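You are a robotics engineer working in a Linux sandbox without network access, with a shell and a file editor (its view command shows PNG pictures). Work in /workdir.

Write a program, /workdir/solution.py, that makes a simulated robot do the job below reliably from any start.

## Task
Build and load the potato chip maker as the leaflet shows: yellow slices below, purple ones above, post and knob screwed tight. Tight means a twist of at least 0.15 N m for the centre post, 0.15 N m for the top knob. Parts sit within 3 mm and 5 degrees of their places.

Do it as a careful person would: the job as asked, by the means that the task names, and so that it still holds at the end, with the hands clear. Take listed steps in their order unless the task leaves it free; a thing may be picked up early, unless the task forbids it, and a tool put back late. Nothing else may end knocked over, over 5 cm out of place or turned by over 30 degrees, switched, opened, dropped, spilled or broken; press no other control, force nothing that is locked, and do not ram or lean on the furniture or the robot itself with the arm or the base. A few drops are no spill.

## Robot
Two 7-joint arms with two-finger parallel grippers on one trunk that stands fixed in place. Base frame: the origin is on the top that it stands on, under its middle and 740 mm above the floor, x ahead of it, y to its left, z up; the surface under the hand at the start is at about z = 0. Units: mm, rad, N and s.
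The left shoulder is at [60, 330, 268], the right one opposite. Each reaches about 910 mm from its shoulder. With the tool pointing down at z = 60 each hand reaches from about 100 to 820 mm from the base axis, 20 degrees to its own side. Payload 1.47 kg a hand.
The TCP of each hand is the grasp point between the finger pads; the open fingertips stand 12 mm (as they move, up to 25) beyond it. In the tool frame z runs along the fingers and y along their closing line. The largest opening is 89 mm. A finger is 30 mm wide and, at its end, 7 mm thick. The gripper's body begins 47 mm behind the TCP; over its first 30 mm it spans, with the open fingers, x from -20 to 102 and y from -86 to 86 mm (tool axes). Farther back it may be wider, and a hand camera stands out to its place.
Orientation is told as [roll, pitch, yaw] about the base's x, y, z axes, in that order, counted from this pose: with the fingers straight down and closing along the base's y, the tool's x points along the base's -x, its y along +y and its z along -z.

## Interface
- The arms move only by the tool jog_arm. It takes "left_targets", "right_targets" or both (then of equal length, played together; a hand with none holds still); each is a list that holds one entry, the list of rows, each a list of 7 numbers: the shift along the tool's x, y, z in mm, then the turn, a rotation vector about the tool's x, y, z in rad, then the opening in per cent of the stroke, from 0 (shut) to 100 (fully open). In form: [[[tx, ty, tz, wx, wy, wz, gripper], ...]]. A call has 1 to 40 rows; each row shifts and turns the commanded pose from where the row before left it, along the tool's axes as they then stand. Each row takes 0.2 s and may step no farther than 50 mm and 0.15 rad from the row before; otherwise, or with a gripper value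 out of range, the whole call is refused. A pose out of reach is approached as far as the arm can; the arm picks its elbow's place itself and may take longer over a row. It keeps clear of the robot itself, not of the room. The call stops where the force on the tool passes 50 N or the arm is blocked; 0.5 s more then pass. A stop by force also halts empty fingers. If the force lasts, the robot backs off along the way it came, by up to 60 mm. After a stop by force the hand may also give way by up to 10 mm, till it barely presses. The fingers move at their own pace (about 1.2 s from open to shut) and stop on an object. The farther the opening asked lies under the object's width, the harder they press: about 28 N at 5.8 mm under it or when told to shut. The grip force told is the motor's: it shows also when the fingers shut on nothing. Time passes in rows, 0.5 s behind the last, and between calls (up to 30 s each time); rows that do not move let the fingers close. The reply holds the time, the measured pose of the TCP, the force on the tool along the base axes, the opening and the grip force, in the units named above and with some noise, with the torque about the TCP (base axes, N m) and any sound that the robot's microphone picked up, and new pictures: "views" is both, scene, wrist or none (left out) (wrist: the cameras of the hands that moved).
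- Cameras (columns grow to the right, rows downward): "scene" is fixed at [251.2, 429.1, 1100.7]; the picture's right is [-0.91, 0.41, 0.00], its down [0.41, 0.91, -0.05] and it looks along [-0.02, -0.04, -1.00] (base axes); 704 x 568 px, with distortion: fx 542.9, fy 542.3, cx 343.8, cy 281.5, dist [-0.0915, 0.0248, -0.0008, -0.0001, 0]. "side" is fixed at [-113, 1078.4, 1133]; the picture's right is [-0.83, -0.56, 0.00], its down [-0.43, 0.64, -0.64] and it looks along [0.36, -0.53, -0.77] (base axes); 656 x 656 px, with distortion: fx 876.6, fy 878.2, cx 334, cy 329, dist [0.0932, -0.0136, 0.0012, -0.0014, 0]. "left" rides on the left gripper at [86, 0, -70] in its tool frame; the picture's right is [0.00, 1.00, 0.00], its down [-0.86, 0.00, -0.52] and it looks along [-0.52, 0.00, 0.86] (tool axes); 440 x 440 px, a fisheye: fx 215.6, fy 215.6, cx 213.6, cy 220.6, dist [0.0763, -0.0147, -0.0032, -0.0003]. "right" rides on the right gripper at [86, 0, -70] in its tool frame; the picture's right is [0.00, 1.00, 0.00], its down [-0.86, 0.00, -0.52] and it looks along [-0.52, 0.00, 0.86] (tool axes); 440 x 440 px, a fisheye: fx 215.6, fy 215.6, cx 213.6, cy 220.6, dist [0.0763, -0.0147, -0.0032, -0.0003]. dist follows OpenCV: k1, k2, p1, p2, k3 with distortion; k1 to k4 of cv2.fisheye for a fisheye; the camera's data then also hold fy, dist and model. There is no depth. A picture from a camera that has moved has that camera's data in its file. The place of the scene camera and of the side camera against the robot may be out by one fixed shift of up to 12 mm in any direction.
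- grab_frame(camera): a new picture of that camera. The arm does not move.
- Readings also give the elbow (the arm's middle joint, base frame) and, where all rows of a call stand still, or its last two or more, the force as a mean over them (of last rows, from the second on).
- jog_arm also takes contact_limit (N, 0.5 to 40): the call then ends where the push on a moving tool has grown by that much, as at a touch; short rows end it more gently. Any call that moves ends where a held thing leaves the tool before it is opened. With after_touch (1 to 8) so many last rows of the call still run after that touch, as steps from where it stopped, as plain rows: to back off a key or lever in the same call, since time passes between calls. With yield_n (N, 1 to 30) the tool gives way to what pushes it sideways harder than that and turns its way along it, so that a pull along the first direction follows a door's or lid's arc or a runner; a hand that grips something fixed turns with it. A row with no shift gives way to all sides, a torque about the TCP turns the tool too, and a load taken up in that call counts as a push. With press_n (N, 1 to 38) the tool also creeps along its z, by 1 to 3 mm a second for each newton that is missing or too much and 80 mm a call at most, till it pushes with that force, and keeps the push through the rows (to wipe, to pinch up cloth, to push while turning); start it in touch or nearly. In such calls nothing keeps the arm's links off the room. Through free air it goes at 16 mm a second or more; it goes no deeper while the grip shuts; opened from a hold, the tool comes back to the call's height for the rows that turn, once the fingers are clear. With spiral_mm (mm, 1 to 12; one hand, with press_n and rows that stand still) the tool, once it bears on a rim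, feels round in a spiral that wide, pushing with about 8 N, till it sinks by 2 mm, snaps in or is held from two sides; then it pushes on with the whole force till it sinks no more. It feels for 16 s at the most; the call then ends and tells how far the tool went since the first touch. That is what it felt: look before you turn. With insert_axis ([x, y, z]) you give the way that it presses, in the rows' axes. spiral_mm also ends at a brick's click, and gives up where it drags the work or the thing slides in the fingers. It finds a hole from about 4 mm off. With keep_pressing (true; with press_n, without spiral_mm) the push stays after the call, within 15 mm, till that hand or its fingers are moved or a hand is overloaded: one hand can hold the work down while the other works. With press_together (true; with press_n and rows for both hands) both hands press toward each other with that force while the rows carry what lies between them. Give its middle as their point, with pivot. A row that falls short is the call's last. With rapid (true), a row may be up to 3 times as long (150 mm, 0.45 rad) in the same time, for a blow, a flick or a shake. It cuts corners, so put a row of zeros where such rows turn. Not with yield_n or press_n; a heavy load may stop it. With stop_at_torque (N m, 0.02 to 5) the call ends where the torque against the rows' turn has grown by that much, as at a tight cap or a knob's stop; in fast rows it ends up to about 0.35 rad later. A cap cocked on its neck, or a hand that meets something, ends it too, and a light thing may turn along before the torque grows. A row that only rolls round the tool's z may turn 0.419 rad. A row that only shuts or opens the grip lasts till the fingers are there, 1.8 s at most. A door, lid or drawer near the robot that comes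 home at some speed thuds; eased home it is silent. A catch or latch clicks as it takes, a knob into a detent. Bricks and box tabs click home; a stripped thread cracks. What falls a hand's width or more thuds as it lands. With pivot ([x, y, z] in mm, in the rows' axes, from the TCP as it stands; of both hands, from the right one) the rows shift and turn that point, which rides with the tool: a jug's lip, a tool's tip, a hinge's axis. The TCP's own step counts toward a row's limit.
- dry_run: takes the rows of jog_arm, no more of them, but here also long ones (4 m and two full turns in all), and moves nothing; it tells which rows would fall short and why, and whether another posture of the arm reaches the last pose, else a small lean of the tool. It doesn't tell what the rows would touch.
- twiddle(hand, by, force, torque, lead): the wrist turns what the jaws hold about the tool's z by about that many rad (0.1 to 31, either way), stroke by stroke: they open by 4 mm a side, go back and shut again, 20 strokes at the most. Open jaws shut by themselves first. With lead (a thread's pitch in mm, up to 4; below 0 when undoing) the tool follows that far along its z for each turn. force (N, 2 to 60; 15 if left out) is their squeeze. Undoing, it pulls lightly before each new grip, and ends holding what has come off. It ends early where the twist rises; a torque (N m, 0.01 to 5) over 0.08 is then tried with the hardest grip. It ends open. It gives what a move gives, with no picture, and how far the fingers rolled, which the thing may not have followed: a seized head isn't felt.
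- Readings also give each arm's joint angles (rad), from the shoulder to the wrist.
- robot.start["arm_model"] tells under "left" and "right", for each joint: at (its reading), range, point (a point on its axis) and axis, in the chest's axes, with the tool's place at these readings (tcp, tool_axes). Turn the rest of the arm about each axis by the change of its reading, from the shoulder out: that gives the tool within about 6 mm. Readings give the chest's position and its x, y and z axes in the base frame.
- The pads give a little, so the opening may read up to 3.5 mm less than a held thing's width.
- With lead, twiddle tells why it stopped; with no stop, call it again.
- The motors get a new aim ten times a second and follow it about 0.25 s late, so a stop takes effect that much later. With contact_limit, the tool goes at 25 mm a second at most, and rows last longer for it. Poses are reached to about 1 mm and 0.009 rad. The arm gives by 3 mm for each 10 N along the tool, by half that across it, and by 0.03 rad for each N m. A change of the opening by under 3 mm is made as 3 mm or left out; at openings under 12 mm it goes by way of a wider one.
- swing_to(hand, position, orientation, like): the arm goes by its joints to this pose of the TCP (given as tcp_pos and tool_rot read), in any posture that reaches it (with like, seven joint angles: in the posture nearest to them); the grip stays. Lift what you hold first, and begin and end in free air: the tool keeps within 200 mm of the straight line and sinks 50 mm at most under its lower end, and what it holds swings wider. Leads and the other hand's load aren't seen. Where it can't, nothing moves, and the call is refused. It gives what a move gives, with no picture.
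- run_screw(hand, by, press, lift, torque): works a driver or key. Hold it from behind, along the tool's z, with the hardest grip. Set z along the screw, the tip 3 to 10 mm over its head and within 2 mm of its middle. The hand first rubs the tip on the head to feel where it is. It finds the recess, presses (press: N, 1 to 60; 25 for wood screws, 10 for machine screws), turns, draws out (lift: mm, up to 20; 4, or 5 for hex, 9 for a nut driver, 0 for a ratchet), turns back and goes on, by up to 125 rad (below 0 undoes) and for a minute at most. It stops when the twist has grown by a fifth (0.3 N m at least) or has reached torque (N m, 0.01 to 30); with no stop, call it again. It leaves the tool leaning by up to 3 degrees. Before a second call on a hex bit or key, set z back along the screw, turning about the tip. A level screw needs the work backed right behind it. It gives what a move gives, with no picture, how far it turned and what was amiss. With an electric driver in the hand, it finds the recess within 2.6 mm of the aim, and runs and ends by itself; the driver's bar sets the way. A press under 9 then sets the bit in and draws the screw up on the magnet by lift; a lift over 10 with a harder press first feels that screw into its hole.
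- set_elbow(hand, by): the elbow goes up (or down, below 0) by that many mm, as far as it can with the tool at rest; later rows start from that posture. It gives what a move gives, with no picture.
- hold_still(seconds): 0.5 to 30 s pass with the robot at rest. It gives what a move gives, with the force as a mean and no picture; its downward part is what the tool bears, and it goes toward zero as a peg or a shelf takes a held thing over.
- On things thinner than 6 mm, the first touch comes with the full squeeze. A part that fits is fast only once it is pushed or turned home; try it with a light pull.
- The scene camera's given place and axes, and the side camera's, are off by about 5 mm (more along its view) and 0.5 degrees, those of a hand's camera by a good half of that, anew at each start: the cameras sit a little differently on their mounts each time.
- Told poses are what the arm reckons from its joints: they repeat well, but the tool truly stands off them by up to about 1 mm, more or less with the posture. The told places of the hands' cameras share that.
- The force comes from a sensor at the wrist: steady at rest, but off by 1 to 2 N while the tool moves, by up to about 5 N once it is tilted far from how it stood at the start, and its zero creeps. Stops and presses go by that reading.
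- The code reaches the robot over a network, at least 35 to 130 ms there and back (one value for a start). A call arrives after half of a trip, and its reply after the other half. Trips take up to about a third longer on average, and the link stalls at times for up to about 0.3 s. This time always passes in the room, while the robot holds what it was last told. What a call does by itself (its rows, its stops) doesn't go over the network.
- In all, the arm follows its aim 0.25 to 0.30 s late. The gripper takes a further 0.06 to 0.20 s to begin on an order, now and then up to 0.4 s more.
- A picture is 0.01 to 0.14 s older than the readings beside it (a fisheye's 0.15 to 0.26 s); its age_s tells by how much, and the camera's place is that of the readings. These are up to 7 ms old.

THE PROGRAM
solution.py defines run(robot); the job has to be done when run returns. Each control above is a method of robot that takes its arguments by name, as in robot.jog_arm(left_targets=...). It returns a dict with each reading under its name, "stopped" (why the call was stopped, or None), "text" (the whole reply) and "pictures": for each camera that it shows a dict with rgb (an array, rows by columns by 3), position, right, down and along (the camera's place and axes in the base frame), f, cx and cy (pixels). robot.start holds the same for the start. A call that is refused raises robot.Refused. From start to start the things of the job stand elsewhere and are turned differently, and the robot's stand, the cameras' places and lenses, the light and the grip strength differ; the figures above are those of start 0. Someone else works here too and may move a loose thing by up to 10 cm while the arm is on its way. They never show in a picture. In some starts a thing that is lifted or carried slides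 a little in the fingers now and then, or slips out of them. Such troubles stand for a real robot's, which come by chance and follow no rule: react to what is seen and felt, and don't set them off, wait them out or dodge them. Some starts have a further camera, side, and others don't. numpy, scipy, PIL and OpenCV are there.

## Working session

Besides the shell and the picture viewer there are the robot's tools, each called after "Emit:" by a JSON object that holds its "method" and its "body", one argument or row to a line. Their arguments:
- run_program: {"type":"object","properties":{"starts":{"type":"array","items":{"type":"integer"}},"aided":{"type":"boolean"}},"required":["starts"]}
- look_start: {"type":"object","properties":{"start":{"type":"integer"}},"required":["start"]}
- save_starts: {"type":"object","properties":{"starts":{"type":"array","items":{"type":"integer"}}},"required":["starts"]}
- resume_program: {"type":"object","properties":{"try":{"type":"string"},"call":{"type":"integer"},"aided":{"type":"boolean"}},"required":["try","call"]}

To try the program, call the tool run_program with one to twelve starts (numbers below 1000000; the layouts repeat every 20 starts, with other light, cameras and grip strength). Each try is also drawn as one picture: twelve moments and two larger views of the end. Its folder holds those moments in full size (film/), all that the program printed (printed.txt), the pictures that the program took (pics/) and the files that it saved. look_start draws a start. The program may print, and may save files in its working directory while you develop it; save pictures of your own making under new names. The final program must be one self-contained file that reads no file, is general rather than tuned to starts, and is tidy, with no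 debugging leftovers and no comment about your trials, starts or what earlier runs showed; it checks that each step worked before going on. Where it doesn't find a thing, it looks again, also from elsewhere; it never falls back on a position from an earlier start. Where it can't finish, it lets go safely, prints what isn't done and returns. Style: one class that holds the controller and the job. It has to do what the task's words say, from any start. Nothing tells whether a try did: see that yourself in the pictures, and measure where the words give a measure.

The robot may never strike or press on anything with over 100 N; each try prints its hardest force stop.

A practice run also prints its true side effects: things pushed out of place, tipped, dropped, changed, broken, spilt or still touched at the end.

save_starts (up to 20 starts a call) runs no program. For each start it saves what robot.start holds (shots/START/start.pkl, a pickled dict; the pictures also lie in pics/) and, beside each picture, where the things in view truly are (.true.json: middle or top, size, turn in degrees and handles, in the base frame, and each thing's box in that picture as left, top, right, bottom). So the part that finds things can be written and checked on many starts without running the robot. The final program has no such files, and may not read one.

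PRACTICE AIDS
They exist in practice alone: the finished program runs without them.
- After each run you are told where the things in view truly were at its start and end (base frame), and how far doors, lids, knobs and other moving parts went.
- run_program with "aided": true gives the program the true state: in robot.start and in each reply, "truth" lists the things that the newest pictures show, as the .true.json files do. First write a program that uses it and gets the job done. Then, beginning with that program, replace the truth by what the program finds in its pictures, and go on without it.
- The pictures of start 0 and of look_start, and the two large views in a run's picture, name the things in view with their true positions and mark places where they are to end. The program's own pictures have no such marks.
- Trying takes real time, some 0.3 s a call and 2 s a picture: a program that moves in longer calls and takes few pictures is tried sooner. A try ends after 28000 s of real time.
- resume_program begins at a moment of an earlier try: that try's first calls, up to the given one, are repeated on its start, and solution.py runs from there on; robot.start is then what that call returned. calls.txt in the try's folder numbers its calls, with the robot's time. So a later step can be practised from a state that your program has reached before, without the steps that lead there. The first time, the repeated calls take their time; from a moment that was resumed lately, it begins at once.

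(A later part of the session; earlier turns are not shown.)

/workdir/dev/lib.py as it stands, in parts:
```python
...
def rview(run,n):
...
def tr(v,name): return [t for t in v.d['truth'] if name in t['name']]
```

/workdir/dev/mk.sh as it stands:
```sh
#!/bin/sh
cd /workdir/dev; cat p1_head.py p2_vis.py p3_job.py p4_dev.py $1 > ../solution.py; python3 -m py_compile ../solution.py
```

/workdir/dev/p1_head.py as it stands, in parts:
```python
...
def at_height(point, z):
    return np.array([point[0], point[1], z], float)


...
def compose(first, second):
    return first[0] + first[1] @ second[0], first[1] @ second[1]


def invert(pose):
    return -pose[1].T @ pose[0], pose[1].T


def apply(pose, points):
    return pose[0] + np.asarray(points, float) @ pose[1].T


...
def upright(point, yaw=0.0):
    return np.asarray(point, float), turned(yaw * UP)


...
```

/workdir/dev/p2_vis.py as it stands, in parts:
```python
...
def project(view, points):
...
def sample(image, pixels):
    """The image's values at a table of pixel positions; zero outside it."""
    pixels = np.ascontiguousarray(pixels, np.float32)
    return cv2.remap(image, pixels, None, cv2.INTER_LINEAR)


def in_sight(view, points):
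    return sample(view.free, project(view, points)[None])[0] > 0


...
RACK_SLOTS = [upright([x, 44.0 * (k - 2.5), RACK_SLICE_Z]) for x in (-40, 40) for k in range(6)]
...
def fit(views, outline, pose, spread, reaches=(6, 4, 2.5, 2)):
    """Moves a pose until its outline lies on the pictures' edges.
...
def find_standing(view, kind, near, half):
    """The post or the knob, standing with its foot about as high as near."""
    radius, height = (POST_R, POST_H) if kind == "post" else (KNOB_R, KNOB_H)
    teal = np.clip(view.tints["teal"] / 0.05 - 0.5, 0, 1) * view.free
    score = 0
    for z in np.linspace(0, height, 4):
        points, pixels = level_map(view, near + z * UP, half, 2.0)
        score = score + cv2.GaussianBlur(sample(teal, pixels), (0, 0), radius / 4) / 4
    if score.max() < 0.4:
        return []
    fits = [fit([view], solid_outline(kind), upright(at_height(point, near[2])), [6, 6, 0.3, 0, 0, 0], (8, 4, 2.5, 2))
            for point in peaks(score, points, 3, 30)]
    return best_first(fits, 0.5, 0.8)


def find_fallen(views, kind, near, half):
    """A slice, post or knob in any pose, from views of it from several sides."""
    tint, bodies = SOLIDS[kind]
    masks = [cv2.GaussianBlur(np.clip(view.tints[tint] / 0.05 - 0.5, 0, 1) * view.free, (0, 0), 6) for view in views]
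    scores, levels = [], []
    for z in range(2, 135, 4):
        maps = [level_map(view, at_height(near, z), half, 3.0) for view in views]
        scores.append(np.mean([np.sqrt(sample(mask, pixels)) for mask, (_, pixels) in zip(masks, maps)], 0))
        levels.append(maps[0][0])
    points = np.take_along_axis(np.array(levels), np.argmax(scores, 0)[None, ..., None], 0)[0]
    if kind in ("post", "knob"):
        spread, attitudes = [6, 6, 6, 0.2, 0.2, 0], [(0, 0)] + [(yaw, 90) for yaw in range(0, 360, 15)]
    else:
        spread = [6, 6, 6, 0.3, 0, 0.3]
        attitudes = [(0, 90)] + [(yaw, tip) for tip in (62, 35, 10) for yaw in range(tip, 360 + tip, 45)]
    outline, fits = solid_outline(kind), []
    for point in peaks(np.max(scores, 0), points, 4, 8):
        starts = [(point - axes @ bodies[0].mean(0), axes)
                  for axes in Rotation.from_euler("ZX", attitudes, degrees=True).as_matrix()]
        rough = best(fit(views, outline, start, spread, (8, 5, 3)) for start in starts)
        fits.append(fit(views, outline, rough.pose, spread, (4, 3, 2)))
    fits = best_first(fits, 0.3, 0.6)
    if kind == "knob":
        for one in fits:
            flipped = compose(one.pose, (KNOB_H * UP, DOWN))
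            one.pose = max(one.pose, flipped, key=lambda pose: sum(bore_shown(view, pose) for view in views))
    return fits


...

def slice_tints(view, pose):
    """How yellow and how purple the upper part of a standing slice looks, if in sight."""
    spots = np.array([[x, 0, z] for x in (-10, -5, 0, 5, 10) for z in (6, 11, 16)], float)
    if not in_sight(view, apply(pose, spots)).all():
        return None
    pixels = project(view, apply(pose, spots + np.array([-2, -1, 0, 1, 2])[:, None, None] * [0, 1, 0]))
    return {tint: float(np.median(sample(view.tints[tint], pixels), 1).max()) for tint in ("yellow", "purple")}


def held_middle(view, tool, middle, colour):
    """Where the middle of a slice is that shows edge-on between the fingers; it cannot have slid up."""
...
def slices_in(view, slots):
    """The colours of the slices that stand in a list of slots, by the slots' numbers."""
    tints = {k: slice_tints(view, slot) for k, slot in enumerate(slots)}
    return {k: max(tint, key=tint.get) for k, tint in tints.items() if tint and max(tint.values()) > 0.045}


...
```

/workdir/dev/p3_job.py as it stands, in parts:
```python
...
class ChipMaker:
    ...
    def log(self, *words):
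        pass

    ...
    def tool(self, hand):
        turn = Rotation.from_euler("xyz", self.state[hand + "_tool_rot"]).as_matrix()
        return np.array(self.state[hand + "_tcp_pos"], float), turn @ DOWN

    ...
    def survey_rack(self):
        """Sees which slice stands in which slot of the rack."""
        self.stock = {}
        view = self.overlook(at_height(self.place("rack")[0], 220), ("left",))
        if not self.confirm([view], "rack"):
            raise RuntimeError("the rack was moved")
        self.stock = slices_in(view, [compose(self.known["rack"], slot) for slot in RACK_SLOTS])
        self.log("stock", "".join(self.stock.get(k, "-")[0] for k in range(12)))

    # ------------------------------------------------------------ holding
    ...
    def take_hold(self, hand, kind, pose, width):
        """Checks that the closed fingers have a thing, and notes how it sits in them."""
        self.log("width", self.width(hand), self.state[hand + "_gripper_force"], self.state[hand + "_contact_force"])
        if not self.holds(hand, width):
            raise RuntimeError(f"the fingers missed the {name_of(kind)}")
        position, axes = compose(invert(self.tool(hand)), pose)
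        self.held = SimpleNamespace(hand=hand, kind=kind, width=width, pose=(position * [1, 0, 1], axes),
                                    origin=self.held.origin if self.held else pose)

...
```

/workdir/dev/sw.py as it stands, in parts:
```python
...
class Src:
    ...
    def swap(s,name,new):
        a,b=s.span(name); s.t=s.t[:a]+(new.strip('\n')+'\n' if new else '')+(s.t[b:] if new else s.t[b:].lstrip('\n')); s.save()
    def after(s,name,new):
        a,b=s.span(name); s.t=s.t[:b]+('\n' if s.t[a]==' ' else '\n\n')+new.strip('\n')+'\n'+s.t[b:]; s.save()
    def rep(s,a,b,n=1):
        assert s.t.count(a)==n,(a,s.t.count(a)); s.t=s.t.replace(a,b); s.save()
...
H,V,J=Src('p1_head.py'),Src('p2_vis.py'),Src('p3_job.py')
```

```bash
cd /workdir/dev && sed -n 420,808p p3_job.py
```

```text
            return np.repeat(costs.min(1), len(grip.turns))

        hand, index = self.easiest(grasps(kind, pose), extra=arrival)
        self.opening[hand] = grip.opening
        views = []
        if kind != "ring":
            asides = [raised(grasps(kind, spun(pose, turn))[index], 110) for turn in (-1.5, 1.5, -0.7, 0.7, 0)]
            self.go(hand, asides[self.easiest(asides, (hand,), lambda _: [0, 0, 3, 3, 9])[1]])
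            views.append(self.look(hand))
        self.go(hand, raised(grasps(kind, pose)[index], grip.hover))
        if not self.confirm(views + [self.look(hand)], kind):
            raise RuntimeError(f"the {kind} was moved")
        pose = self.known.pop(kind)
        self.grab(hand, kind, pose, grasps(kind, pose)[index])

    def take_slice(self, colour):
        """Takes the next slice from the rack, or strikes it off the stock if it is not in its slot."""
        hand, rack = "left", self.place("rack")
        k = max((k for k in self.stock if self.stock[k] == colour), key=lambda k: compose(rack, RACK_SLOTS[k])[0][0])
        pose = compose(rack, RACK_SLOTS[k])
        _, index = self.easiest(grasps(colour, pose), (hand,))
        aside = compose(pose, upright([0, 50 * np.sign(pose[1][0, 1]), 35]))
        self.opening[hand] = SLICE_GRIP.opening
        self.go(hand, grasps(colour, aside)[index])
        view = self.look(hand)
        if not self.confirm([view], "rack"):
            raise RuntimeError("the rack was moved")
        pose = compose(self.known["rack"], RACK_SLOTS[k])
        seen = fit([view], slotted_outline(colour), pose, [2, 1, 0.3, 0.01, 0, 0.02], (6, 4, 3, 2))
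        self.log("slice", colour, compose(invert(pose), seen.pose)[0].round(1), round(seen.seen, 2), round(seen.match, 2))
        del self.stock[k]
        if seen.match > 0.5:
            pose = at_height(seen.pose[0], RACK_SLICE_Z), pose[1]
            self.grab(hand, colour, pose, grasps(colour, pose)[index])

    def put_back(self):
        """Lowers the held thing where it was picked up, and lets go once it rests."""
        if self.held:
            hand, origin = self.held.hand, self.held.origin
            poses = [self.carrying(origin)] + [(origin[0], tool_axes(yaw)) for yaw in ALL_ROUND]
            pose = poses[self.easiest(poses, (hand,), lambda _: [0] + [6] * len(ALL_ROUND))[1]]
            self.go(hand, raised(pose, 80))
            self.lower(hand, raised(pose, -3), 4, 3.0)
            self.let_go()

    # ------------------------------------------------------------ fetching what has fallen

    def standing(self):
        """The bodies of the slices in their slots, and of the post and knob on their threads."""
        things = [(colour, compose(self.place("rack"), RACK_SLOTS[k])) for k, colour in self.stock.items()]
        things += [(COLOURS[tier], self.slot(tier, k)) for tier in (0, 1) for k in self.filled[tier]]
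        things += [(kind, self.on_axis(SEAT_Z[kind])) for kind in self.gaps]
        return [apply(pose, body) for kind, pose in things for body in SOLIDS[kind][1]]

    def clutter(self):
        """Points on all that is known to stand on the worktop."""
        points = self.standing() + [apply(self.on_axis(0), circle(DISH_RIM * UP, DISH_R - 1, 200)[0])]
        if "rack" in self.known:
            points.append(apply(self.known["rack"], sheet(*RACK_HALF, RACK_H)))
        for tier in range(len(self.rings)):
            points += [apply(self.slot(tier, k), sheet(26, 5, SLOT_H - PLATE_H - SLICE_R)) for k in range(6)]
            points += [apply(self.on_axis(RING_Z[tier]), circle(UP, radius, 150)[0]) for radius in range(76, 15, -6)]
        return np.vstack(points)

    def find_stray(self, kind):
        """Looks from all sides, first where it went missing, for a thing in any pose."""
        first = self.lost.get(kind, self.on_axis(0)[0])
        places = sorted((np.array([300.0, y, 0]) for y in range(-600, 801, 200)), key=lambda at: flat(at - first))
        for near in [at_height(np.clip(first, [260, -800, 0], [400, 800, 0]), 0), *places]:
            poses = [(at_height(near, TRAVEL_Z), tool_axes(yaw + 0.2 * self.tries)) for yaw in ALL_ROUND]
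            hand, index = self.easiest(poses, extra=lambda one: flat(near - SHOULDER[one]) / 300 + (one in self.parked))
            self.opening[hand] = STROKE
            views = []
            for pose in (poses[(index + turn) % 12] for turn in (-3, 0, 3)):
                if np.isfinite(self.strain(hand, [pose])[0]):
                    self.go(hand, pose)
                    views.append(self.look(hand))
            for view, body in itertools.product(views, self.standing()):
                paint(view, view.free, swollen(body, 2.0), 0)
            if kind == "ring":
                seats = [self.on_axis(z)[0] for z in RING_Z[:len(self.rings)]]
                fits = [one for z in (3, 18, 40, RING_Z[1]) for one in find_rings(views, near + z * UP, 190, 0.15)
                        if all(np.linalg.norm(one.pose[0] - seat) > 15 for seat in seats)]
                fits = sorted(best_first(fits, 0.4, 0.6), key=lambda one: flat(one.pose[0] - first))
            else:
                fits = find_fallen(views, kind, near, 190)
            self.log("stray", kind, near, [(one.pose[0].round(1), round(np.degrees(slant(one.pose[1][:, 1 if kind in COLOURS else 2]))), round(one.seen, 2), round(one.match, 2)) for one in fits])
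            if fits:
                self.lost[kind] = fits[0].pose[0]
                return fits[0].pose, views
        raise RuntimeError(f"the {name_of(kind)} is nowhere to be seen")

    def pick_up(self, kind, pose, views):
        """Picks up a slice that lies by its rim, or a post or knob that lies by its foot."""
        width = 2 * SLICE_R if kind in COLOURS else GRIPS[kind].width
        clutter, options = self.clutter(), side_grasps(kind, pose)
        hits = np.array([in_the_way(tool, width + 6, clutter) for _, tool in options])
        cramped = np.array([thing[1][:, 2] @ tool[1][:, 0] > 0 for thing, tool in options])
        hand, index = self.easiest([tool for _, tool in options],
                                   extra=lambda one: 2 * np.sqrt(hits) + 2 * cramped + (one == "left"))
        thing, tool = options[index]
        self.opening[hand] = width + 6
        self.go(hand, raised(tool, 45))
        seen = fit([*views, self.look(hand)], solid_outline(kind), thing, [3, 3, 3, 0, 0, 0])
        self.log("pick", hand, hits[index], cramped[index], seen.pose[0] - thing[0], seen.match, "yaw", bearing(-tool[1][:, 0]), "slant", slant(-tool[1][:, 2]))
        thing, tool = seen.pose, (tool[0] + seen.pose[0] - thing[0], tool[1])
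        self.settle(hand, raised(tool, 35))
        self.feel(hand, raised(tool, 8), 3)
        if self.state["stopped"]:
            raise RuntimeError(f"the fingers met something on their way round the {name_of(kind)}")
        self.settle(hand, raised(tool, 8))
        left = self.feel(hand, raised(tool, -5), 3, 1.0)
        self.log("pick down", left, (self.tool(hand)[0] - tool[0]) @ tool[1], self.state[hand + "_contact_force"])
        if left > 7:
            raise RuntimeError(f"the fingers met something on their way round the {name_of(kind)}")
        if kind in COLOURS:
            self.pinch_rim(hand)
        else:
            self.set_fingers(hand, 0.0)
        self.take_hold(hand, kind, thing, width)
        self.rise(hand, 35)

    def pinch_rim(self, hand):
        """Closes on a slice's rim, a little more each time, since a firm squeeze there breaks it."""
        for opening in 2 * SLICE_R - np.arange(3.5, 7, 0.7):
            self.set_fingers(hand, opening)
            self.log("pinch", opening, self.width(hand), self.state[hand + "_gripper_force"], self.state[hand + "_contact_force"])
            if self.state[hand + "_gripper_force"] > 3:
                return
            self.set_fingers(hand, 2 * SLICE_R + 3)

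    def hand_over(self):
        """Passes a thing that is held sideways to the other hand, which takes it by its top."""
        giver, kind, top = self.held.hand, self.held.kind, self.held.pose[1][:, 2]
        if top[2] < -0.6:
            return
        taker, lean = OTHER[giver], np.arctan2(top[0], -top[2]) / 2
        axes = tool_axes(bearing(SHOULDER[taker] - SHOULDER[giver]) + np.pi * (lean > 0), lean)
        self.go(giver, (MEETING - axes @ self.held.pose[0], axes))
        thing = compose(self.tool(giver), self.held.pose)
        grasp = min(grasps(kind, thing, (0,)), key=lambda one: one[1][2, 0])
        grasp = backed(grasp, 10 * (kind == "knob"))
        self.unpark(taker)
        self.set_fingers(taker, GRIPS[kind].opening)
        self.swing(taker, backed(grasp, GRIPS[kind].hover + 25))
        self.settle(taker, backed(grasp, 30))
        self.feel(taker, grasp, 3)
        self.log("meet", lean, (self.tool(taker)[0] - grasp[0]) @ grasp[1], self.state[giver + "_joint angles"], self.state[taker + "_joint angles"], self.picture(taker) and "")
        if np.linalg.norm(self.tool(taker)[0] - grasp[0]) > 4:
            raise RuntimeError(f"the fingers met something on their way round the {name_of(kind)}")
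        self.set_fingers(taker, 0.0)
        self.take_hold(taker, kind, thing, GRIPS[kind].width)
        self.set_fingers(giver, self.width(giver) + 16)
        self.move(giver, backed(self.tool(giver), 80), 20.0)

    def fetch(self, kind, goal):
        """Gets hold of a part by its top, wherever it stands or lies."""
        if not self.held and kind in self.lost:
            pose, views = self.find_stray(kind)
            if slant(pose[1][:, 2]) < 0.6:
                self.known[kind] = pose if kind == "ring" else upright(pose[0])
                del self.lost[kind]
            elif slant(pose[1][:, 2]) < 2.2:
                self.pick_up(kind, pose, views)
            else:
                raise RuntimeError(f"the {kind} lies upside down")
        if not self.held:
            self.take(kind, goal)
        self.hand_over()

    # ------------------------------------------------------------ assembling

    def slip_on(self, height, yaws, depth, gap):
        """Lowers the held part over the stud that stands out by depth, to within a gap of a height."""
        hand = self.held.hand
        for nudge in NUDGES:
            tools = [self.carrying(self.on_axis(height + depth + 23, yaw)) for yaw in yaws]
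            index = self.easiest(tools, (hand,))[1]
            self.go(hand, tools[index])
            view = self.look(hand)
            self.inspect_hold(view)
            if self.held.kind == "knob":
                self.see_ring(view)
            elif not self.confirm([view], "dish"):
                raise RuntimeError("the dish was moved")
            seat = self.carrying(compose(self.on_axis(height, yaws[index]), upright(nudge)))
            self.settle(hand, raised(seat, depth + 3))
            left = self.lower(hand, raised(seat, -1), 4, depth / 12) - 1
            self.log("slip on", left, (self.tool(hand)[0] - seat[0]) @ seat[1], self.state[hand + "_contact_force"])
            if left < gap + 2.5:
                self.let_go()
                return yaws[index]
            self.rise(hand, max(depth - left, 0) + 10)
        raise RuntimeError(f"the {self.held.kind} does not go onto its stud")

    def put_ring(self, tier):
        """Puts a ring on its stud; the upper one with its slots above those of the lower one."""
        if len(self.rings) == tier:
            yaw = self.rings[0] + KNOB_DRAG if tier else bearing(self.on_axis(0)[0] - SHOULDER["left"]) + SIXTH / 2
            self.fetch("ring", self.on_axis(RING_Z[tier], yaw))
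            self.rings.append(self.slip_on(RING_Z[tier], yaw + np.arange(6) * SIXTH, STUD_H, 0.0))
        self.survey_ring(tier)

    def reach_slot(self, hand, tier, k):
        """Goes above a ring's slot and looks; gives the view and the grasp of a slice in that slot."""
        tools = grasps(COLOURS[tier], self.slot(tier, k), SLICE_GRIP.leans[:5])
        index = self.easiest(tools, (hand,))[1]
        self.go(hand, raised(tools[index], 50))
        view = self.look(hand)
        self.see_ring(view)
        return view, grasps(COLOURS[tier], self.slot(tier, k))[index]

    def put_slice(self, tier):
        """Stands the held slice in an empty slot, on the side of its arm if that goes."""
        hand = self.held.hand
        empty = sorted(set(range(6)) - self.filled[tier], key=lambda k: flat(self.slot(tier, k)[0] - SHOULDER[hand]))
        k = empty[self.tries // 2 % len(empty)]
        view, grasp = self.reach_slot(hand, tier, k)
        tool = self.tool(hand)
        middle = held_middle(view, tool, apply(tool, self.held.pose[0]), COLOURS[tier])
        seat = self.slot(tier, k)[0] - grasp[1] @ apply(invert(tool), middle), grasp[1]
        self.settle(hand, raised(seat, 17))
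        left = self.lower(hand, seat, 3, 2.0)
        self.log("slice down", k, left, "slid", apply(invert(tool), middle) - self.held.pose[0], ((self.tool(hand)[0] - seat[0]) @ seat[1]).round(1), self.state[hand + "_contact_force"])
        if left > min(6 + self.tries, 10):
            raise RuntimeError("the slice did not go into its slot")
        self.let_go()
        self.filled[tier].add(k)

    def straighten(self, tier, k):
        """Pinches a slice that leans in its slot upright."""
        hand = "left"
        self.log("righting", tier, k)
        self.opening[hand] = SLICE_GRIP.opening
        grasp = raised(self.reach_slot(hand, tier, k)[1], 4)
        self.settle(hand, raised(grasp, 22))
        if self.feel(hand, grasp, 3) < 3:
            self.settle(hand, grasp)
            self.set_fingers(hand, 0.0)
            self.set_fingers(hand, SLICE_GRIP.opening)
        self.rise(hand, 50)

    def load(self, tier):
        """Sees to it that an upright slice of its colour stands in each slot of a ring."""
        colour, leaning = COLOURS[tier], []
        if not self.held:
            leaning = self.survey_ring(tier)
        if not self.held and len(self.filled[tier]) < 6:
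            self.survey_rack()
        while empty := 6 - len(self.filled[tier]):
            stocked = list(self.stock.values()).count(colour)
            if self.held:
                self.hand_over()
                self.put_slice(tier)
                if empty == 1:
                    leaning = self.survey_full(tier)
            elif stocked >= empty or stocked and self.tries > 2:
                self.take_slice(colour)
            else:
                self.pick_up(colour, *self.find_stray(colour))
        for _ in range(3):
            for k in leaning:
                self.straighten(tier, k)
            leaning = leaning and self.survey_full(tier)

    def survey_full(self, tier):
        leaning = self.survey_ring(tier)
        if len(self.filled[tier]) < 6:
            raise RuntimeError(f"a {COLOURS[tier]} slice is not in its slot")
        return leaning

    def see_on_thread(self, hand, kind):
        """From above: where the foot of the post or knob is on the dish's axis."""
        view = self.look(hand)
        if not self.confirm([view], "dish"):
            raise RuntimeError("the dish was moved")
        seen = best(fit([view], solid_outline(kind), self.on_axis(SEAT_Z[kind] + gap), [0.3, 0.3, 3, 0.005, 0.005, 0])
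                    for gap in (0, THREAD[kind]))
        self.log("stands", seen.pose[0], seen.seen, seen.match)
        if seen.match < 0.5:
            raise RuntimeError(f"the {kind} is not on its thread")
        return seen.pose[0]

    def straddle(self, hand, kind, yaw):
        """Puts the open fingers round the post or knob; gives its foot, seen close up from two sides."""
        def grasp(foot, turn):
            return raised(grasps(kind, upright(foot, turn))[0], 3)

        self.opening[hand] = GRIPS[kind].opening
        self.go(hand, grasp(self.on_axis(SEAT_Z[kind] + GRIPS[kind].hover + 6)[0], yaw - np.pi / 2))
        foot = at_height(self.see_on_thread(hand, kind), SEAT_Z[kind] + self.gaps[kind])
        if self.feel(hand, grasp(foot, yaw - np.pi / 2), 5) > 2.5:
            raise RuntimeError(f"the fingers met something on their way round the {kind}")
        for turn in (yaw - np.pi / 2, yaw):
            self.move(hand, grasp(foot, turn))
            seen = fit([self.look(hand)], solid_outline(kind), upright(foot, turn), [2, 2, 2, 0, 0, 0])
            across = heading(turn + np.pi / 2)
            foot = foot + across * (across @ (seen.pose[0] - foot))
        return foot

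    def screw_on(self, kind):
        """Sets the post or knob on its thread, and turns it until two grips running find it tight."""
        if kind not in self.gaps:
            self.fetch(kind, self.on_axis(SEAT_Z[kind]))
            self.slip_on(SEAT_Z[kind], ALL_ROUND, STUD_H - HUB_H, THREAD[kind])
            self.gaps[kind] = THREAD[kind]
        hand, _ = self.easiest(grasps(kind, self.on_axis(SEAT_Z[kind]), (0,)))
        yaw = bearing(self.on_axis(0)[0] - SHOULDER[hand]) - np.pi / 2
        middle, stops = self.straddle(hand, kind, yaw), 0
        for _ in range(24):
            self.settle(hand, grasps(kind, upright(at_height(middle, SEAT_Z[kind] + self.gaps[kind]), yaw))[0])
            self.set_fingers(hand, 0.0)
            if not self.holds(hand, GRIPS[kind].width):
                raise RuntimeError(f"the fingers missed the {kind}")
            # Near the seat: slowly, and pressing harder, so that the dish does not turn along.
            near, before = stops or self.gaps[kind] < PITCH[kind] * 0.75, self.tool(hand)
            rolls = [0] * 4 + [0.025 if stops else 0.055] * 36 if near else [np.pi / 20] * 20
            stopped = self.jog(hand, np.outer(rolls, np.eye(6)[5]), press_n=9 if near else 3, stop_at_torque=TIGHT)
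            rolled = wrap(turn_between(before[1], self.tool(hand)[1])[2] - 2) + 2
            middle = (apply(before, PADS) + apply(self.tool(hand), PADS)) / 2
            self.gaps[kind] = max(self.gaps[kind] - PITCH[kind] * rolled / (2 * np.pi), 0.0)
            self.log("stroke", rolled, middle, self.state[hand + "_contact_force"], self.state[hand + "_moment"])
            self.set_fingers(hand, GRIPS[kind].width + 10)
            stops = stops + 1 if stopped and "torque" in stopped else 0
            if stops == 2:
                break
            self.jog(hand, [[0, 0, -8, 0, 0, 0]] + [[0, 0, 0, 0, 0, -rolled / 8]] * 8)
        self.rise(hand, GRIPS[kind].hover)
        self.gaps[kind] = max(self.see_on_thread(hand, kind)[2] - SEAT_Z[kind], 0.0)
        if stops < 2 or self.gaps[kind] > 2.6:
            raise RuntimeError(f"the {kind} is not tight on its seat")

    # ------------------------------------------------------------ the whole job

    def back_off(self):
        """After a setback: frees the fingers that carry nothing, and draws the hands back."""
        for hand in HANDS:
            tool, carries = self.tool(hand), self.held and self.held.hand == hand
            if not carries and self.opening[hand] < self.width(hand) - 1:
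                self.set_fingers(hand, self.width(hand) + 8)
            if tool[0][2] < TRAVEL_Z - 5:
                self.rise(hand, 50)
            elif not carries and slant(-tool[1][:, 2]) > 0.5:
                self.move(hand, backed(tool, 80), 20.0)

    def attempt(self, step, *arguments):
        """Tries a step until it works or keeps failing without progress; gives the last trouble, if any."""
        failures, self.tries = Counter(), 0
        while True:
            self.log("STEP", step.__name__, *arguments)
            try:
                step(*arguments)
                return None
            except (RuntimeError, self.robot.Refused) as trouble:
                self.log("SETBACK", trouble)
                with suppress(RuntimeError, self.robot.Refused):
                    self.back_off()
                progress = sum(map(len, self.filled))
                self.tries = failures[progress] = failures[progress] + 1
                if self.tries > 6:
                    return str(trouble)

    def plan(self):
        return [("calibrating the left camera", self.calibrate, "left"),
                ("calibrating the right camera", self.calibrate, "right"),
                ("putting the lower ring on", self.put_ring, 0),
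                ("loading the yellow slices", self.load, 0),
                ("screwing the centre post tight", self.screw_on, "post"),
                ("checking the yellow slices", self.load, 0),
                ("putting the upper ring on", self.put_ring, 1),
                ("screwing the top knob tight", self.screw_on, "knob"),
                ("loading the purple slices", self.load, 1)]

    def run(self):
        """Does the steps in their order; ends with empty hands clear of the work, whatever happens."""
        steps, trouble = self.plan(), None
        try:
            while steps and not (trouble := self.attempt(*steps[0][1:])):
                steps.pop(0)
        finally:
            self.attempt(self.put_back)
            for hand in HANDS:
                self.attempt(self.park, hand)
            if steps:
                print(f"Not done: {', '.join(name for name, _, _ in steps)}. Last trouble: {trouble}.")


def run(robot):
    ChipMaker(robot).run()
```

```bash
cd /workdir/dev && cat p4_dev.py && cat lib.py && cat sw.py && cat res.py && cat ev.sh && cat lat.py && cat strokes.py && ls ../runs | tail -20
```

```text
# ---- development wrapper (not part of the final program)
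import pickle, time, traceback, json
class Spy:
    def __init__(s, robot):
        s.r = robot; s.start = robot.start; s.Refused = robot.Refused; s.n = 0; s.f = open('log.txt', 'w', buffering=1); s.t = 0; s.npic = 0; s.watch = None; s.tr = {}
    def __getattr__(s, name):
        def call(**k):
            s.n += 1
            try: d = getattr(s.r, name)(**k)
            except s.Refused as e:
                print(f'[{s.n}] REFUSED', name, e, file=s.f); raise
            s.t = d.get('time', s.t)
            extra = {a: b for a, b in d.items() if not a.startswith(('left', 'right', 'chest', 'stopped ', 'stops so', 'head')) and a not in ('text', 'pictures', 'time', 'truth', 'taken') and b}
            if extra: print(f'[{s.n} {s.t}]   {name}', str(extra).replace('''; the commanded pose now lies on the row's line, as far along as the tool got''', '')[:300], file=s.f)
            if d.get('pictures'):
                e = dict(d); e['pictures'] = {c: dict(p, rgb=cv2.imencode('.png', p['rgb'])[1]) for c, p in d['pictures'].items()}
                pickle.dump(e, open(f'c{s.n:03d}.pkl', 'wb'))
                for t in d.get('truth') or []:
                    key = (t['name'], tuple(t['centre']), t.get('yaw'))
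                    if False:
                        s.tr[key] = 1; print('      truth', t['name'], t['centre'], t.get('yaw'), t.get('tilt'), file=s.f)
            if s.watch: s.watch(s, name, k, d)
            return d
        return call
def run(robot):
    spy = Spy(robot); np.set_printoptions(suppress=True, precision=2, linewidth=250)
    def log(self, *w):
        if str(w[0]) in ('STEP','slice down'): pickle.dump({k: v for k, v in self.__dict__.items() if k not in ('robot', 'state') and not callable(v)}, open(f's{spy.n:03d}.pkl', 'wb'))
        print(f'[{spy.n} {spy.t}]', *[round(x, 2) if isinstance(x, float) else x for x in w], file=spy.f)
    ChipMaker.log = log
    job = ChipMaker(spy)
    if 'dev_hook' in globals(): dev_hook(job)
    try: job.run()
    except Exception: traceback.print_exc(file=spy.f); print('CRASH', traceback.format_exc()[-300:])
    print('cpu', round(time.process_time()), file=spy.f)
import pickle,json,glob,time
exec(open('/workdir/dev/p1_head.py').read()+open('/workdir/dev/p2_vis.py').read())
CAMERA = (np.array([86.0, 0.0, -70.0]),
          Rotation.from_matrix([[0, -0.8557, -0.5174], [1, 0, 0], [0, -0.5174, 0.8557]]).as_matrix())
np.set_printoptions(suppress=True,precision=2,linewidth=220)
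def calib(pic):
    told=told_pose(pic); tool=compose(told,invert(CAMERA)); f=fit_fingers(make_view(pic,told),tool)
    return compose(invert(f.pose),told),f.match
def hview(pic,mount,width):
    tool=compose(told_pose(pic),invert(CAMERA)); v=make_view(pic,compose(tool,mount)); hide_hand(v,tool,width); v.tool=tool; return v
def pk(f):
    d=pickle.load(open(f,'rb')); h,p=list(d['pictures'].items())[0]; return p,d['last'].get(h+'_width'),d
def truth(s):
    T={}
    for f in glob.glob(f'/workdir/shots/{s}/pics/*.true.json'):
        for t in json.load(open(f))['things']: T[(t['name'],tuple(t['centre']))]=t
    return list(T.values())
def draw(v,items,sc=2):
    im=v.rgb.copy(); im[v.free==0]*=0.6; im=cv2.resize(im.astype(np.uint8),None,fx=sc,fy=sc,interpolation=cv2.INTER_CUBIC)
    for ol,pose in items:
        for P,T,t in ol(apply(invert(pose),v.pose[0])):
            if len(P):
                for u in project(v,apply(pose,P)): cv2.circle(im,tuple(np.round((u+.5)*sc-.5).astype(int).tolist()),1,(255,0,0),-1)
    return im[...,::-1]
def tile(ims,cols,name):
    ims=list(ims)
    while len(ims)%cols: ims.append(ims[0]*0)
    cv2.imwrite(f'/workdir/v/{name}.png',np.vstack([np.hstack(ims[i:i+cols]) for i in range(0,len(ims),cols)]))
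def load(run,n):
    d=pickle.load(open(f'/workdir/runs/{run}/c{n:03d}.pkl','rb'))
    for p in d['pictures'].values(): p['rgb']=cv2.imdecode(p['rgb'],1)
    return d
def toolof(d,h): return np.array(d[h+'_tcp_pos'],float),Rotation.from_euler('xyz',d[h+'_tool_rot']).as_matrix()@DOWN
_m={}
def rview(run,n):
    d=load(run,n); h=list(d['pictures'])[0]
    if (run,h) not in _m:
        for f in sorted(glob.glob(f'/workdir/runs/{run}/c*.pkl')):
            c=load(run,int(f[-7:-4]))
            if h in c['pictures']: break
        p=c['pictures'][h]; told=told_pose(p); _m[run,h]=compose(invert(fit_fingers(make_view(p,told),toolof(c,h)).pose),told)
    t=toolof(d,h); v=make_view(d['pictures'][h],compose(t,_m[run,h])); hide_hand(v,t,d[h+'_width']); v.tool=t; v.d=d; v.hand=h
    return v
def tr(v,name): return [t for t in v.d['truth'] if name in t['name']]
import re
class Src:
    def __init__(s,f): s.f='/workdir/dev/'+f; s.t=open(s.f).read()
    def span(s,name):
        m=re.search(r'^    def %s\(.*?(?=\n    def |\n    # ---|\n\ndef run)'%name,s.t,re.S|re.M) or re.search(r'^def %s\(.*?(?=\n\n\S|\Z)'%name,s.t,re.S|re.M)
        return m.start(),m.end()
    def swap(s,name,new):
        a,b=s.span(name); s.t=s.t[:a]+(new.strip('\n')+'\n' if new else '')+(s.t[b:] if new else s.t[b:].lstrip('\n')); s.save()
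    def after(s,name,new):
        a,b=s.span(name); s.t=s.t[:b]+('\n' if s.t[a]==' ' else '\n\n')+new.strip('\n')+'\n'+s.t[b:]; s.save()
    def rep(s,a,b,n=1):
        assert s.t.count(a)==n,(a,s.t.count(a)); s.t=s.t.replace(a,b); s.save()
    def save(s): open(s.f,'w').write(s.t)
H,V,J=Src('p1_head.py'),Src('p2_vis.py'),Src('p3_job.py')
# res.py run call "step what" [nsteps] [extra hook file defining dev_more(job)]
import sys,base64,os
run,call,step=sys.argv[1:4]; n=int(sys.argv[4]) if len(sys.argv)>4 else 99
blob=base64.b64encode(open(f'/workdir/runs/{run}/s{int(call):03d}.pkl','rb').read()).decode()
t=f'''
def dev_hook(job):
    import base64
    job.__dict__.update(pickle.loads(base64.b64decode("{blob}")))
    plan=job.plan(); i=[f"{{p[-2].__name__}} {{p[-1]}}" for p in plan].index("{step}")
    job.plan=lambda: plan[i:i+{n}]
    if 'dev_more' in globals(): dev_more(job)
'''+(open(sys.argv[5]).read() if len(sys.argv)>5 else '')
open('/workdir/dev/_res.py','w').write(t); os.system('/workdir/dev/mk.sh _res.py')
#!/bin/sh
cd /workdir; date; for d in runs/$1_*; do echo $d; grep -E "SETBACK|again|short|Error|sound|REFUSED|posture|hardest|blocked$2" $d/log.txt | cut -c1-200 | head -${3:-14}; done
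from lib import *
import sys
for run in sys.argv[1:]:
    run=run.split('/')[-1]
    ns=[int(f[-7:-4]) for f in sorted(glob.glob(f'/workdir/runs/{run}/c*.pkl'))]
    H={}
    for n in ns:
        T=pickle.load(open(f'/workdir/runs/{run}/c{n:03d}.pkl','rb')).get('truth') or []
        di=[t for t in T if 'dish' in t['name']]
        if not di: continue
        for rg in [t for t in T if 'ring' in t['name'] and flat(np.subtract(t['centre'],di[0]['centre']))<5 and min(abs(t['centre'][2]-19),abs(t['centre'][2]-95))<2]:
            for t in T:
                o=np.subtract(t['centre'],rg['centre'])
                if 'slice' in t['name'] and flat(o)<70 and 14<o[2]<18:
                    a=bearing(o)-np.radians(rg['yaw']); k=int(round(a/SIXTH))%6
                    H.setdefault((t['name'][0],k),[]).append((n,flat(o)-50,50*wrap(a,SIXTH),t['tilt']))
    print(run)
    for key,h in H.items():
        h=np.array(h); out=[h[0]]
        for x in h[1:]:
            if abs(x[2]-out[-1][2])>1.3 or abs(x[3]-out[-1][3])>2: out.append(x)
        print(' ',key,' | '.join('%d: r%.1f l%.1f t%d'%tuple(x) for x in out),'  end lat %.1f'%h[-3:,2].mean())
import re,glob,sys
for run in sorted(glob.glob(f'/workdir/runs/{sys.argv[1]}_*')):
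    L=open(run+'/log.txt').read(); out=[]
    for part in re.split(r'STEP ',L):
        if part.startswith('screw_down'):
            r=[float(x) for x in re.findall(r'stroke (-?[\d.]+)',part)]
            out.append('%s %.1f n%d last %s stands %s'%(part.split()[1],sum(r),len(r),r[-3:],[round(float(x.split()[2]),1) for x in re.findall(r'stands \[(.*?)\]',part)]))
    print(run.split('/')[-1],*out,sep=' | ')
012_start115
012_start12
012_start23
013_start12
014_start12
015_start12
016_start12
017_start12
018_start31
018_start33
018_start34
018_start36
018_start39
018_start40
018_start41
018_start44
018_start45
018_start47
018_start48
018_start58
```

```bash
cd /workdir/dev && grep -h "stock" ../runs/018_*/log.txt | head -40; cat > t1.py <<'E'
from lib import *
import re
res=[]
for run in sorted(glob.glob('/workdir/runs/018_*')+glob.glob('/workdir/runs/01[012]_*')):
    L=open(run+'/log.txt').read(); run=run.split('/')[-1]
    for n in re.findall(r'\[(\d+) [\d.]+\] stock',L):
        try: v=rview(run,int(n))
        except Exception as e: print(e); continue
        rk=tr(v,'rack')[0]
        f=fit([v],rack_outline,upright(at_height(rk['centre'],0),np.radians(rk['yaw'])),[4,4,.7,0,0,.03],(8,5,3,2))
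        if f.match<.6: f=fit([v],rack_outline,upright(at_height(rk['centre'],0),np.radians(rk['yaw']+90)),[4,4,.7,0,0,.03],(8,5,3,2))
        for k,s in enumerate(RACK_SLOTS):
            p=compose(f.pose,s)
            t=[t for t in tr(v,'slice') if np.linalg.norm(t['centre']-p[0])<8]
            col=t[0]['name'][0] if t else '-'
            spots = np.array([[x, 0, z] for x in (-10, -5, 0, 5, 10) for z in (6, 11, 16)], float)
            if not in_sight(v,apply(p,spots)).all(): continue
            px=project(v,apply(p,spots+np.array([-11,11,-2,-1,0,1,2])[:,None,None]*[0,1,0]))
            o=[]
            for tint in ('yellow','purple'):
                m=np.median(sample(v.tints[tint],px),1); o+= [m[2:].max(), m[2:].max()-m[:2].min()]
            res.append((col,run,n,k,*o))
for c in 'yp-':
    a=np.array([r[4:] for r in res if r[0]==c]); print(c,len(a)); print(np.percentile(a,[0,1,5,50,95,99,100],axis=0).round(3).T.tolist())
E
python3 t1.py
```

```text
[33 52.0] stock yy-yyypppppp
[133 203.9] stock --y---pppppp
[432 704.0] stock ------pppppp
[40 63.3] stock yyyyyypppppp
[414 685.9] stock ------pppppp
[33 50.9] stock yyyyyypppppp
[119 167.0] stock ----yypppppp
[425 689.2] stock ------pppppp
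[518 807.2] stock ----------pp
[34 50.6] stock yyyyyypppppp
[421 666.4] stock ------pppppp
[32 50.0] stock yyyyyypppppp
[379 593.2] stock ------pppppp
[36 55.5] stock yyyyyypppppp
[397 636.2] stock ------pppppp
[32 50.3] stock yyyyyypppppp
[497 807.5] stock ------pppppp
[35 62.9] stock yyyyyypppppp
[416 749.9] stock ------pppppp
[38 63.5] stock yyyyyypppppp
[467 721.4] stock ------pppppp
[41 66.8] stock yyyyyypppppp
[434 696.7] stock ------ppppppTraceback (most recent call last):
  File "/workdir/dev/t1.py", line 9, in <module>
    rk=tr(v,'rack')[0]
       ~~~~~~~~~~~~^^^
IndexError: list index out of range
```

```bash
cd /workdir/dev && python3 - <<'E'
from lib import *
v=rview('018_start31',33)
for t in v.d['truth']: print(t)
E
```

```text
Traceback (most recent call last):
  File "<stdin>", line 2, in <module>
  File "/workdir/dev/lib.py", line 36, in rview
    d=load(run,n); h=list(d['pictures'])[0]
  File "/workdir/dev/lib.py", line 30, in load
    d=pickle.load(open(f'/workdir/runs/{run}/c{n:03d}.pkl','rb'))
                  ~~~~^^^^^^^^^^^^^^^^^^^^^^^^^^^^^^^^^^^^^^^^^^
FileNotFoundError: [Errno 2] No such file or directory: '/workdir/runs/018_start31/c033.pkl'
```

```bash
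cd /workdir/dev && python3 - <<'E'
from lib import *
import os
print(sorted(os.listdir('/workdir/runs/018_start31'))[:20])
v=rview('018_start31',int(sorted(glob.glob('/workdir/runs/018_start31/c*.pkl'))[4][-7:-4]))
for t in v.d['truth']: print(t)
E
cat stray.py | head -60
```

```text
['c001.pkl', 'c002.pkl', 'c006.pkl', 'c011.pkl', 'c014.pkl', 'c022.pkl', 'c030.pkl', 'c034.pkl', 'c039.pkl', 'c044.pkl', 'c048.pkl', 'c052.pkl', 'calls.txt', 'film', 'film.png', 'log.txt', 'pics', 'printed.txt', 's000.pkl', 's001.pkl']
{'name': 'drip dish', 'centre': [340.0, 137.0, 21.0], 'size': [190.0, 190.0, 41.0], 'yaw': 78.0, 'tilt': 0, 'foot_top_z': [0.0, 41.0]}
{'name': 'slotted ring', 'centre': [234.0, -412.0, 13.0], 'size': [152.0, 152.0, 18.0], 'yaw': -87.0, 'tilt': 0, 'foot_top_z': [4.0, 22.0]}
{'name': 'yellow potato slice', 'centre': [225.0, 325.0, 28.0], 'size': [44.0, 3.0, 44.0], 'yaw': -88.0, 'tilt': 5, 'foot_top_z': [4.0, 52.0]}
{'name': 'yellow potato slice', 'centre': [269.0, 326.0, 28.0], 'size': [44.0, 3.0, 44.0], 'yaw': -88.0, 'tilt': 5, 'foot_top_z': [4.0, 52.0]}
{'name': 'yellow potato slice', 'centre': [313.0, 328.0, 28.0], 'size': [44.0, 3.0, 44.0], 'yaw': -88.0, 'tilt': 5, 'foot_top_z': [4.0, 52.0]}
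{'name': 'yellow potato slice', 'centre': [357.0, 329.0, 28.0], 'size': [44.0, 3.0, 44.0], 'yaw': -88.0, 'tilt': 5, 'foot_top_z': [4.0, 52.0]}
{'name': 'yellow potato slice', 'centre': [401.0, 331.0, 28.0], 'size': [44.0, 3.0, 44.0], 'yaw': -88.0, 'tilt': 5, 'foot_top_z': [4.0, 52.0]}
{'name': 'yellow potato slice', 'centre': [445.0, 332.0, 28.0], 'size': [44.0, 3.0, 44.0], 'yaw': -88.0, 'tilt': 5, 'foot_top_z': [4.0, 52.0]}
{'name': 'slotted ring', 'centre': [380.0, -316.0, 13.0], 'size': [152.0, 152.0, 18.0], 'yaw': -87.0, 'tilt': 0, 'foot_top_z': [4.0, 22.0]}
{'name': 'purple potato slice', 'centre': [223.0, 405.0, 28.0], 'size': [44.0, 3.0, 44.0], 'yaw': -88.0, 'tilt': 5, 'foot_top_z': [4.0, 52.0]}
{'name': 'purple potato slice', 'centre': [267.0, 406.0, 28.0], 'size': [44.0, 3.0, 44.0], 'yaw': -88.0, 'tilt': 5, 'foot_top_z': [4.0, 52.0]}
{'name': 'purple potato slice', 'centre': [311.0, 408.0, 28.0], 'size': [44.0, 3.0, 44.0], 'yaw': -88.0, 'tilt': 5, 'foot_top_z': [4.0, 52.0]}
{'name': 'purple potato slice', 'centre': [355.0, 409.0, 28.0], 'size': [44.0, 3.0, 44.0], 'yaw': -88.0, 'tilt': 5, 'foot_top_z': [4.0, 52.0]}
{'name': 'purple potato slice', 'centre': [399.0, 411.0, 28.0], 'size': [44.0, 3.0, 44.0], 'yaw': -88.0, 'tilt': 5, 'foot_top_z': [4.0, 52.0]}
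{'name': 'purple potato slice', 'centre': [443.0, 412.0, 28.0], 'size': [44.0, 3.0, 44.0], 'yaw': -88.0, 'tilt': 5, 'foot_top_z': [4.0, 52.0]}
{'name': 'centre post', 'centre': [401.0, -445.0, 49.0], 'size': [27.0, 27.0, 89.0], 'yaw': 93.0, 'tilt': 0, 'foot_top_z': [4.0, 93.0]}
from lib import *
import sys
for run,after,name in (('010_start115',380,'purple'),('010_start17',15,'ring'),('010_start42',36,'yellow'),('010_start42',316,'purple')):
    print(run,name); seen=set()
    for f in sorted(glob.glob(f'/workdir/runs/{run}/c*.pkl')):
        n=int(f[-7:-4])
        if n<after: continue
        d=pickle.load(open(f,'rb'))
        for t in d.get('truth') or []:
            if name in t['name'] and (t.get('tilt',0)>15 or name=='ring' and n<30):
                key=tuple(np.round(np.array(t['centre'])/5))
                if key not in seen: seen.add(key); print('  ',n,t)
```

```bash
cd /workdir/dev && python3 - <<'E'
from sw import *
V.swap('slice_tints','''
def slice_tints(view, pose):
    """How much yellower and more purple than its ground the top of a standing slice looks, if in sight."""
    spots = np.array([[x, 0, z] for x in (-10, -5, 0, 5, 10) for z in (6, 11, 16)], float)
    if not in_sight(view, apply(pose, spots)).all():
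        return None
    pixels = project(view, apply(pose, spots + np.array([-11, 11, -2, -1, 0, 1, 2])[:, None, None] * [0, 1, 0]))
    amounts = {tint: np.median(sample(view.tints[tint], pixels), 1) for tint in ("yellow", "purple")}
    return {tint: float(amount[2:].max() - amount[:2].min()) for tint, amount in amounts.items()}
''')
V.rep('if tint and max(tint.values()) > 0.045}','if tint and max(tint.values()) > 0.05}')
V.rep('''    masks = [cv2.GaussianBlur(np.clip(view.tints[tint] / 0.05 - 0.5, 0, 1) * view.free, (0, 0), 6) for view in views]''',
'''    masks = [cv2.GaussianBlur(tinted(view, tint), (0, 0), 6) for view in views]''')
V.rep('''    teal = np.clip(view.tints["teal"] / 0.05 - 0.5, 0, 1) * view.free
    score = 0''','''    teal, score = tinted(view, "teal"), 0''')
V.after('in_sight','''
def tinted(view, tint):
    """How surely each pixel has a tint, from 0 to 1. Wood is yellowish too, but less green."""
    amount = view.tints[tint]
    if tint == "yellow":
        total = view.rgb.sum(2) + 30
        green = (3 * view.rgb[..., 1] + 30 - total) / total
        amount = np.minimum(amount, 1.4 * (green - np.median(green[total > total.mean()])))
    return np.clip(amount / 0.05 - 0.5, 0, 1) * view.free
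''')
J.rep('''        self.stock = slices_in(view, [compose(self.known["rack"], slot) for slot in RACK_SLOTS])
''','''        self.stock = slices_in(view, [compose(self.known["rack"], slot) for slot in RACK_SLOTS])
        self.log("tints", [t and np.round(list(t.values()), 3).tolist() for t in (slice_tints(view, compose(self.known["rack"], slot)) for slot in RACK_SLOTS)])
''')
J.rep('''        position, axes = compose(invert(self.tool(hand)), pose)
''','''        self.lost.pop(kind, None)
        position, axes = compose(invert(self.tool(hand)), pose)
''')
E
sed -i 's/screw_down/screw_on/' strokes.py; ./mk.sh
```

```text
(no output)
```

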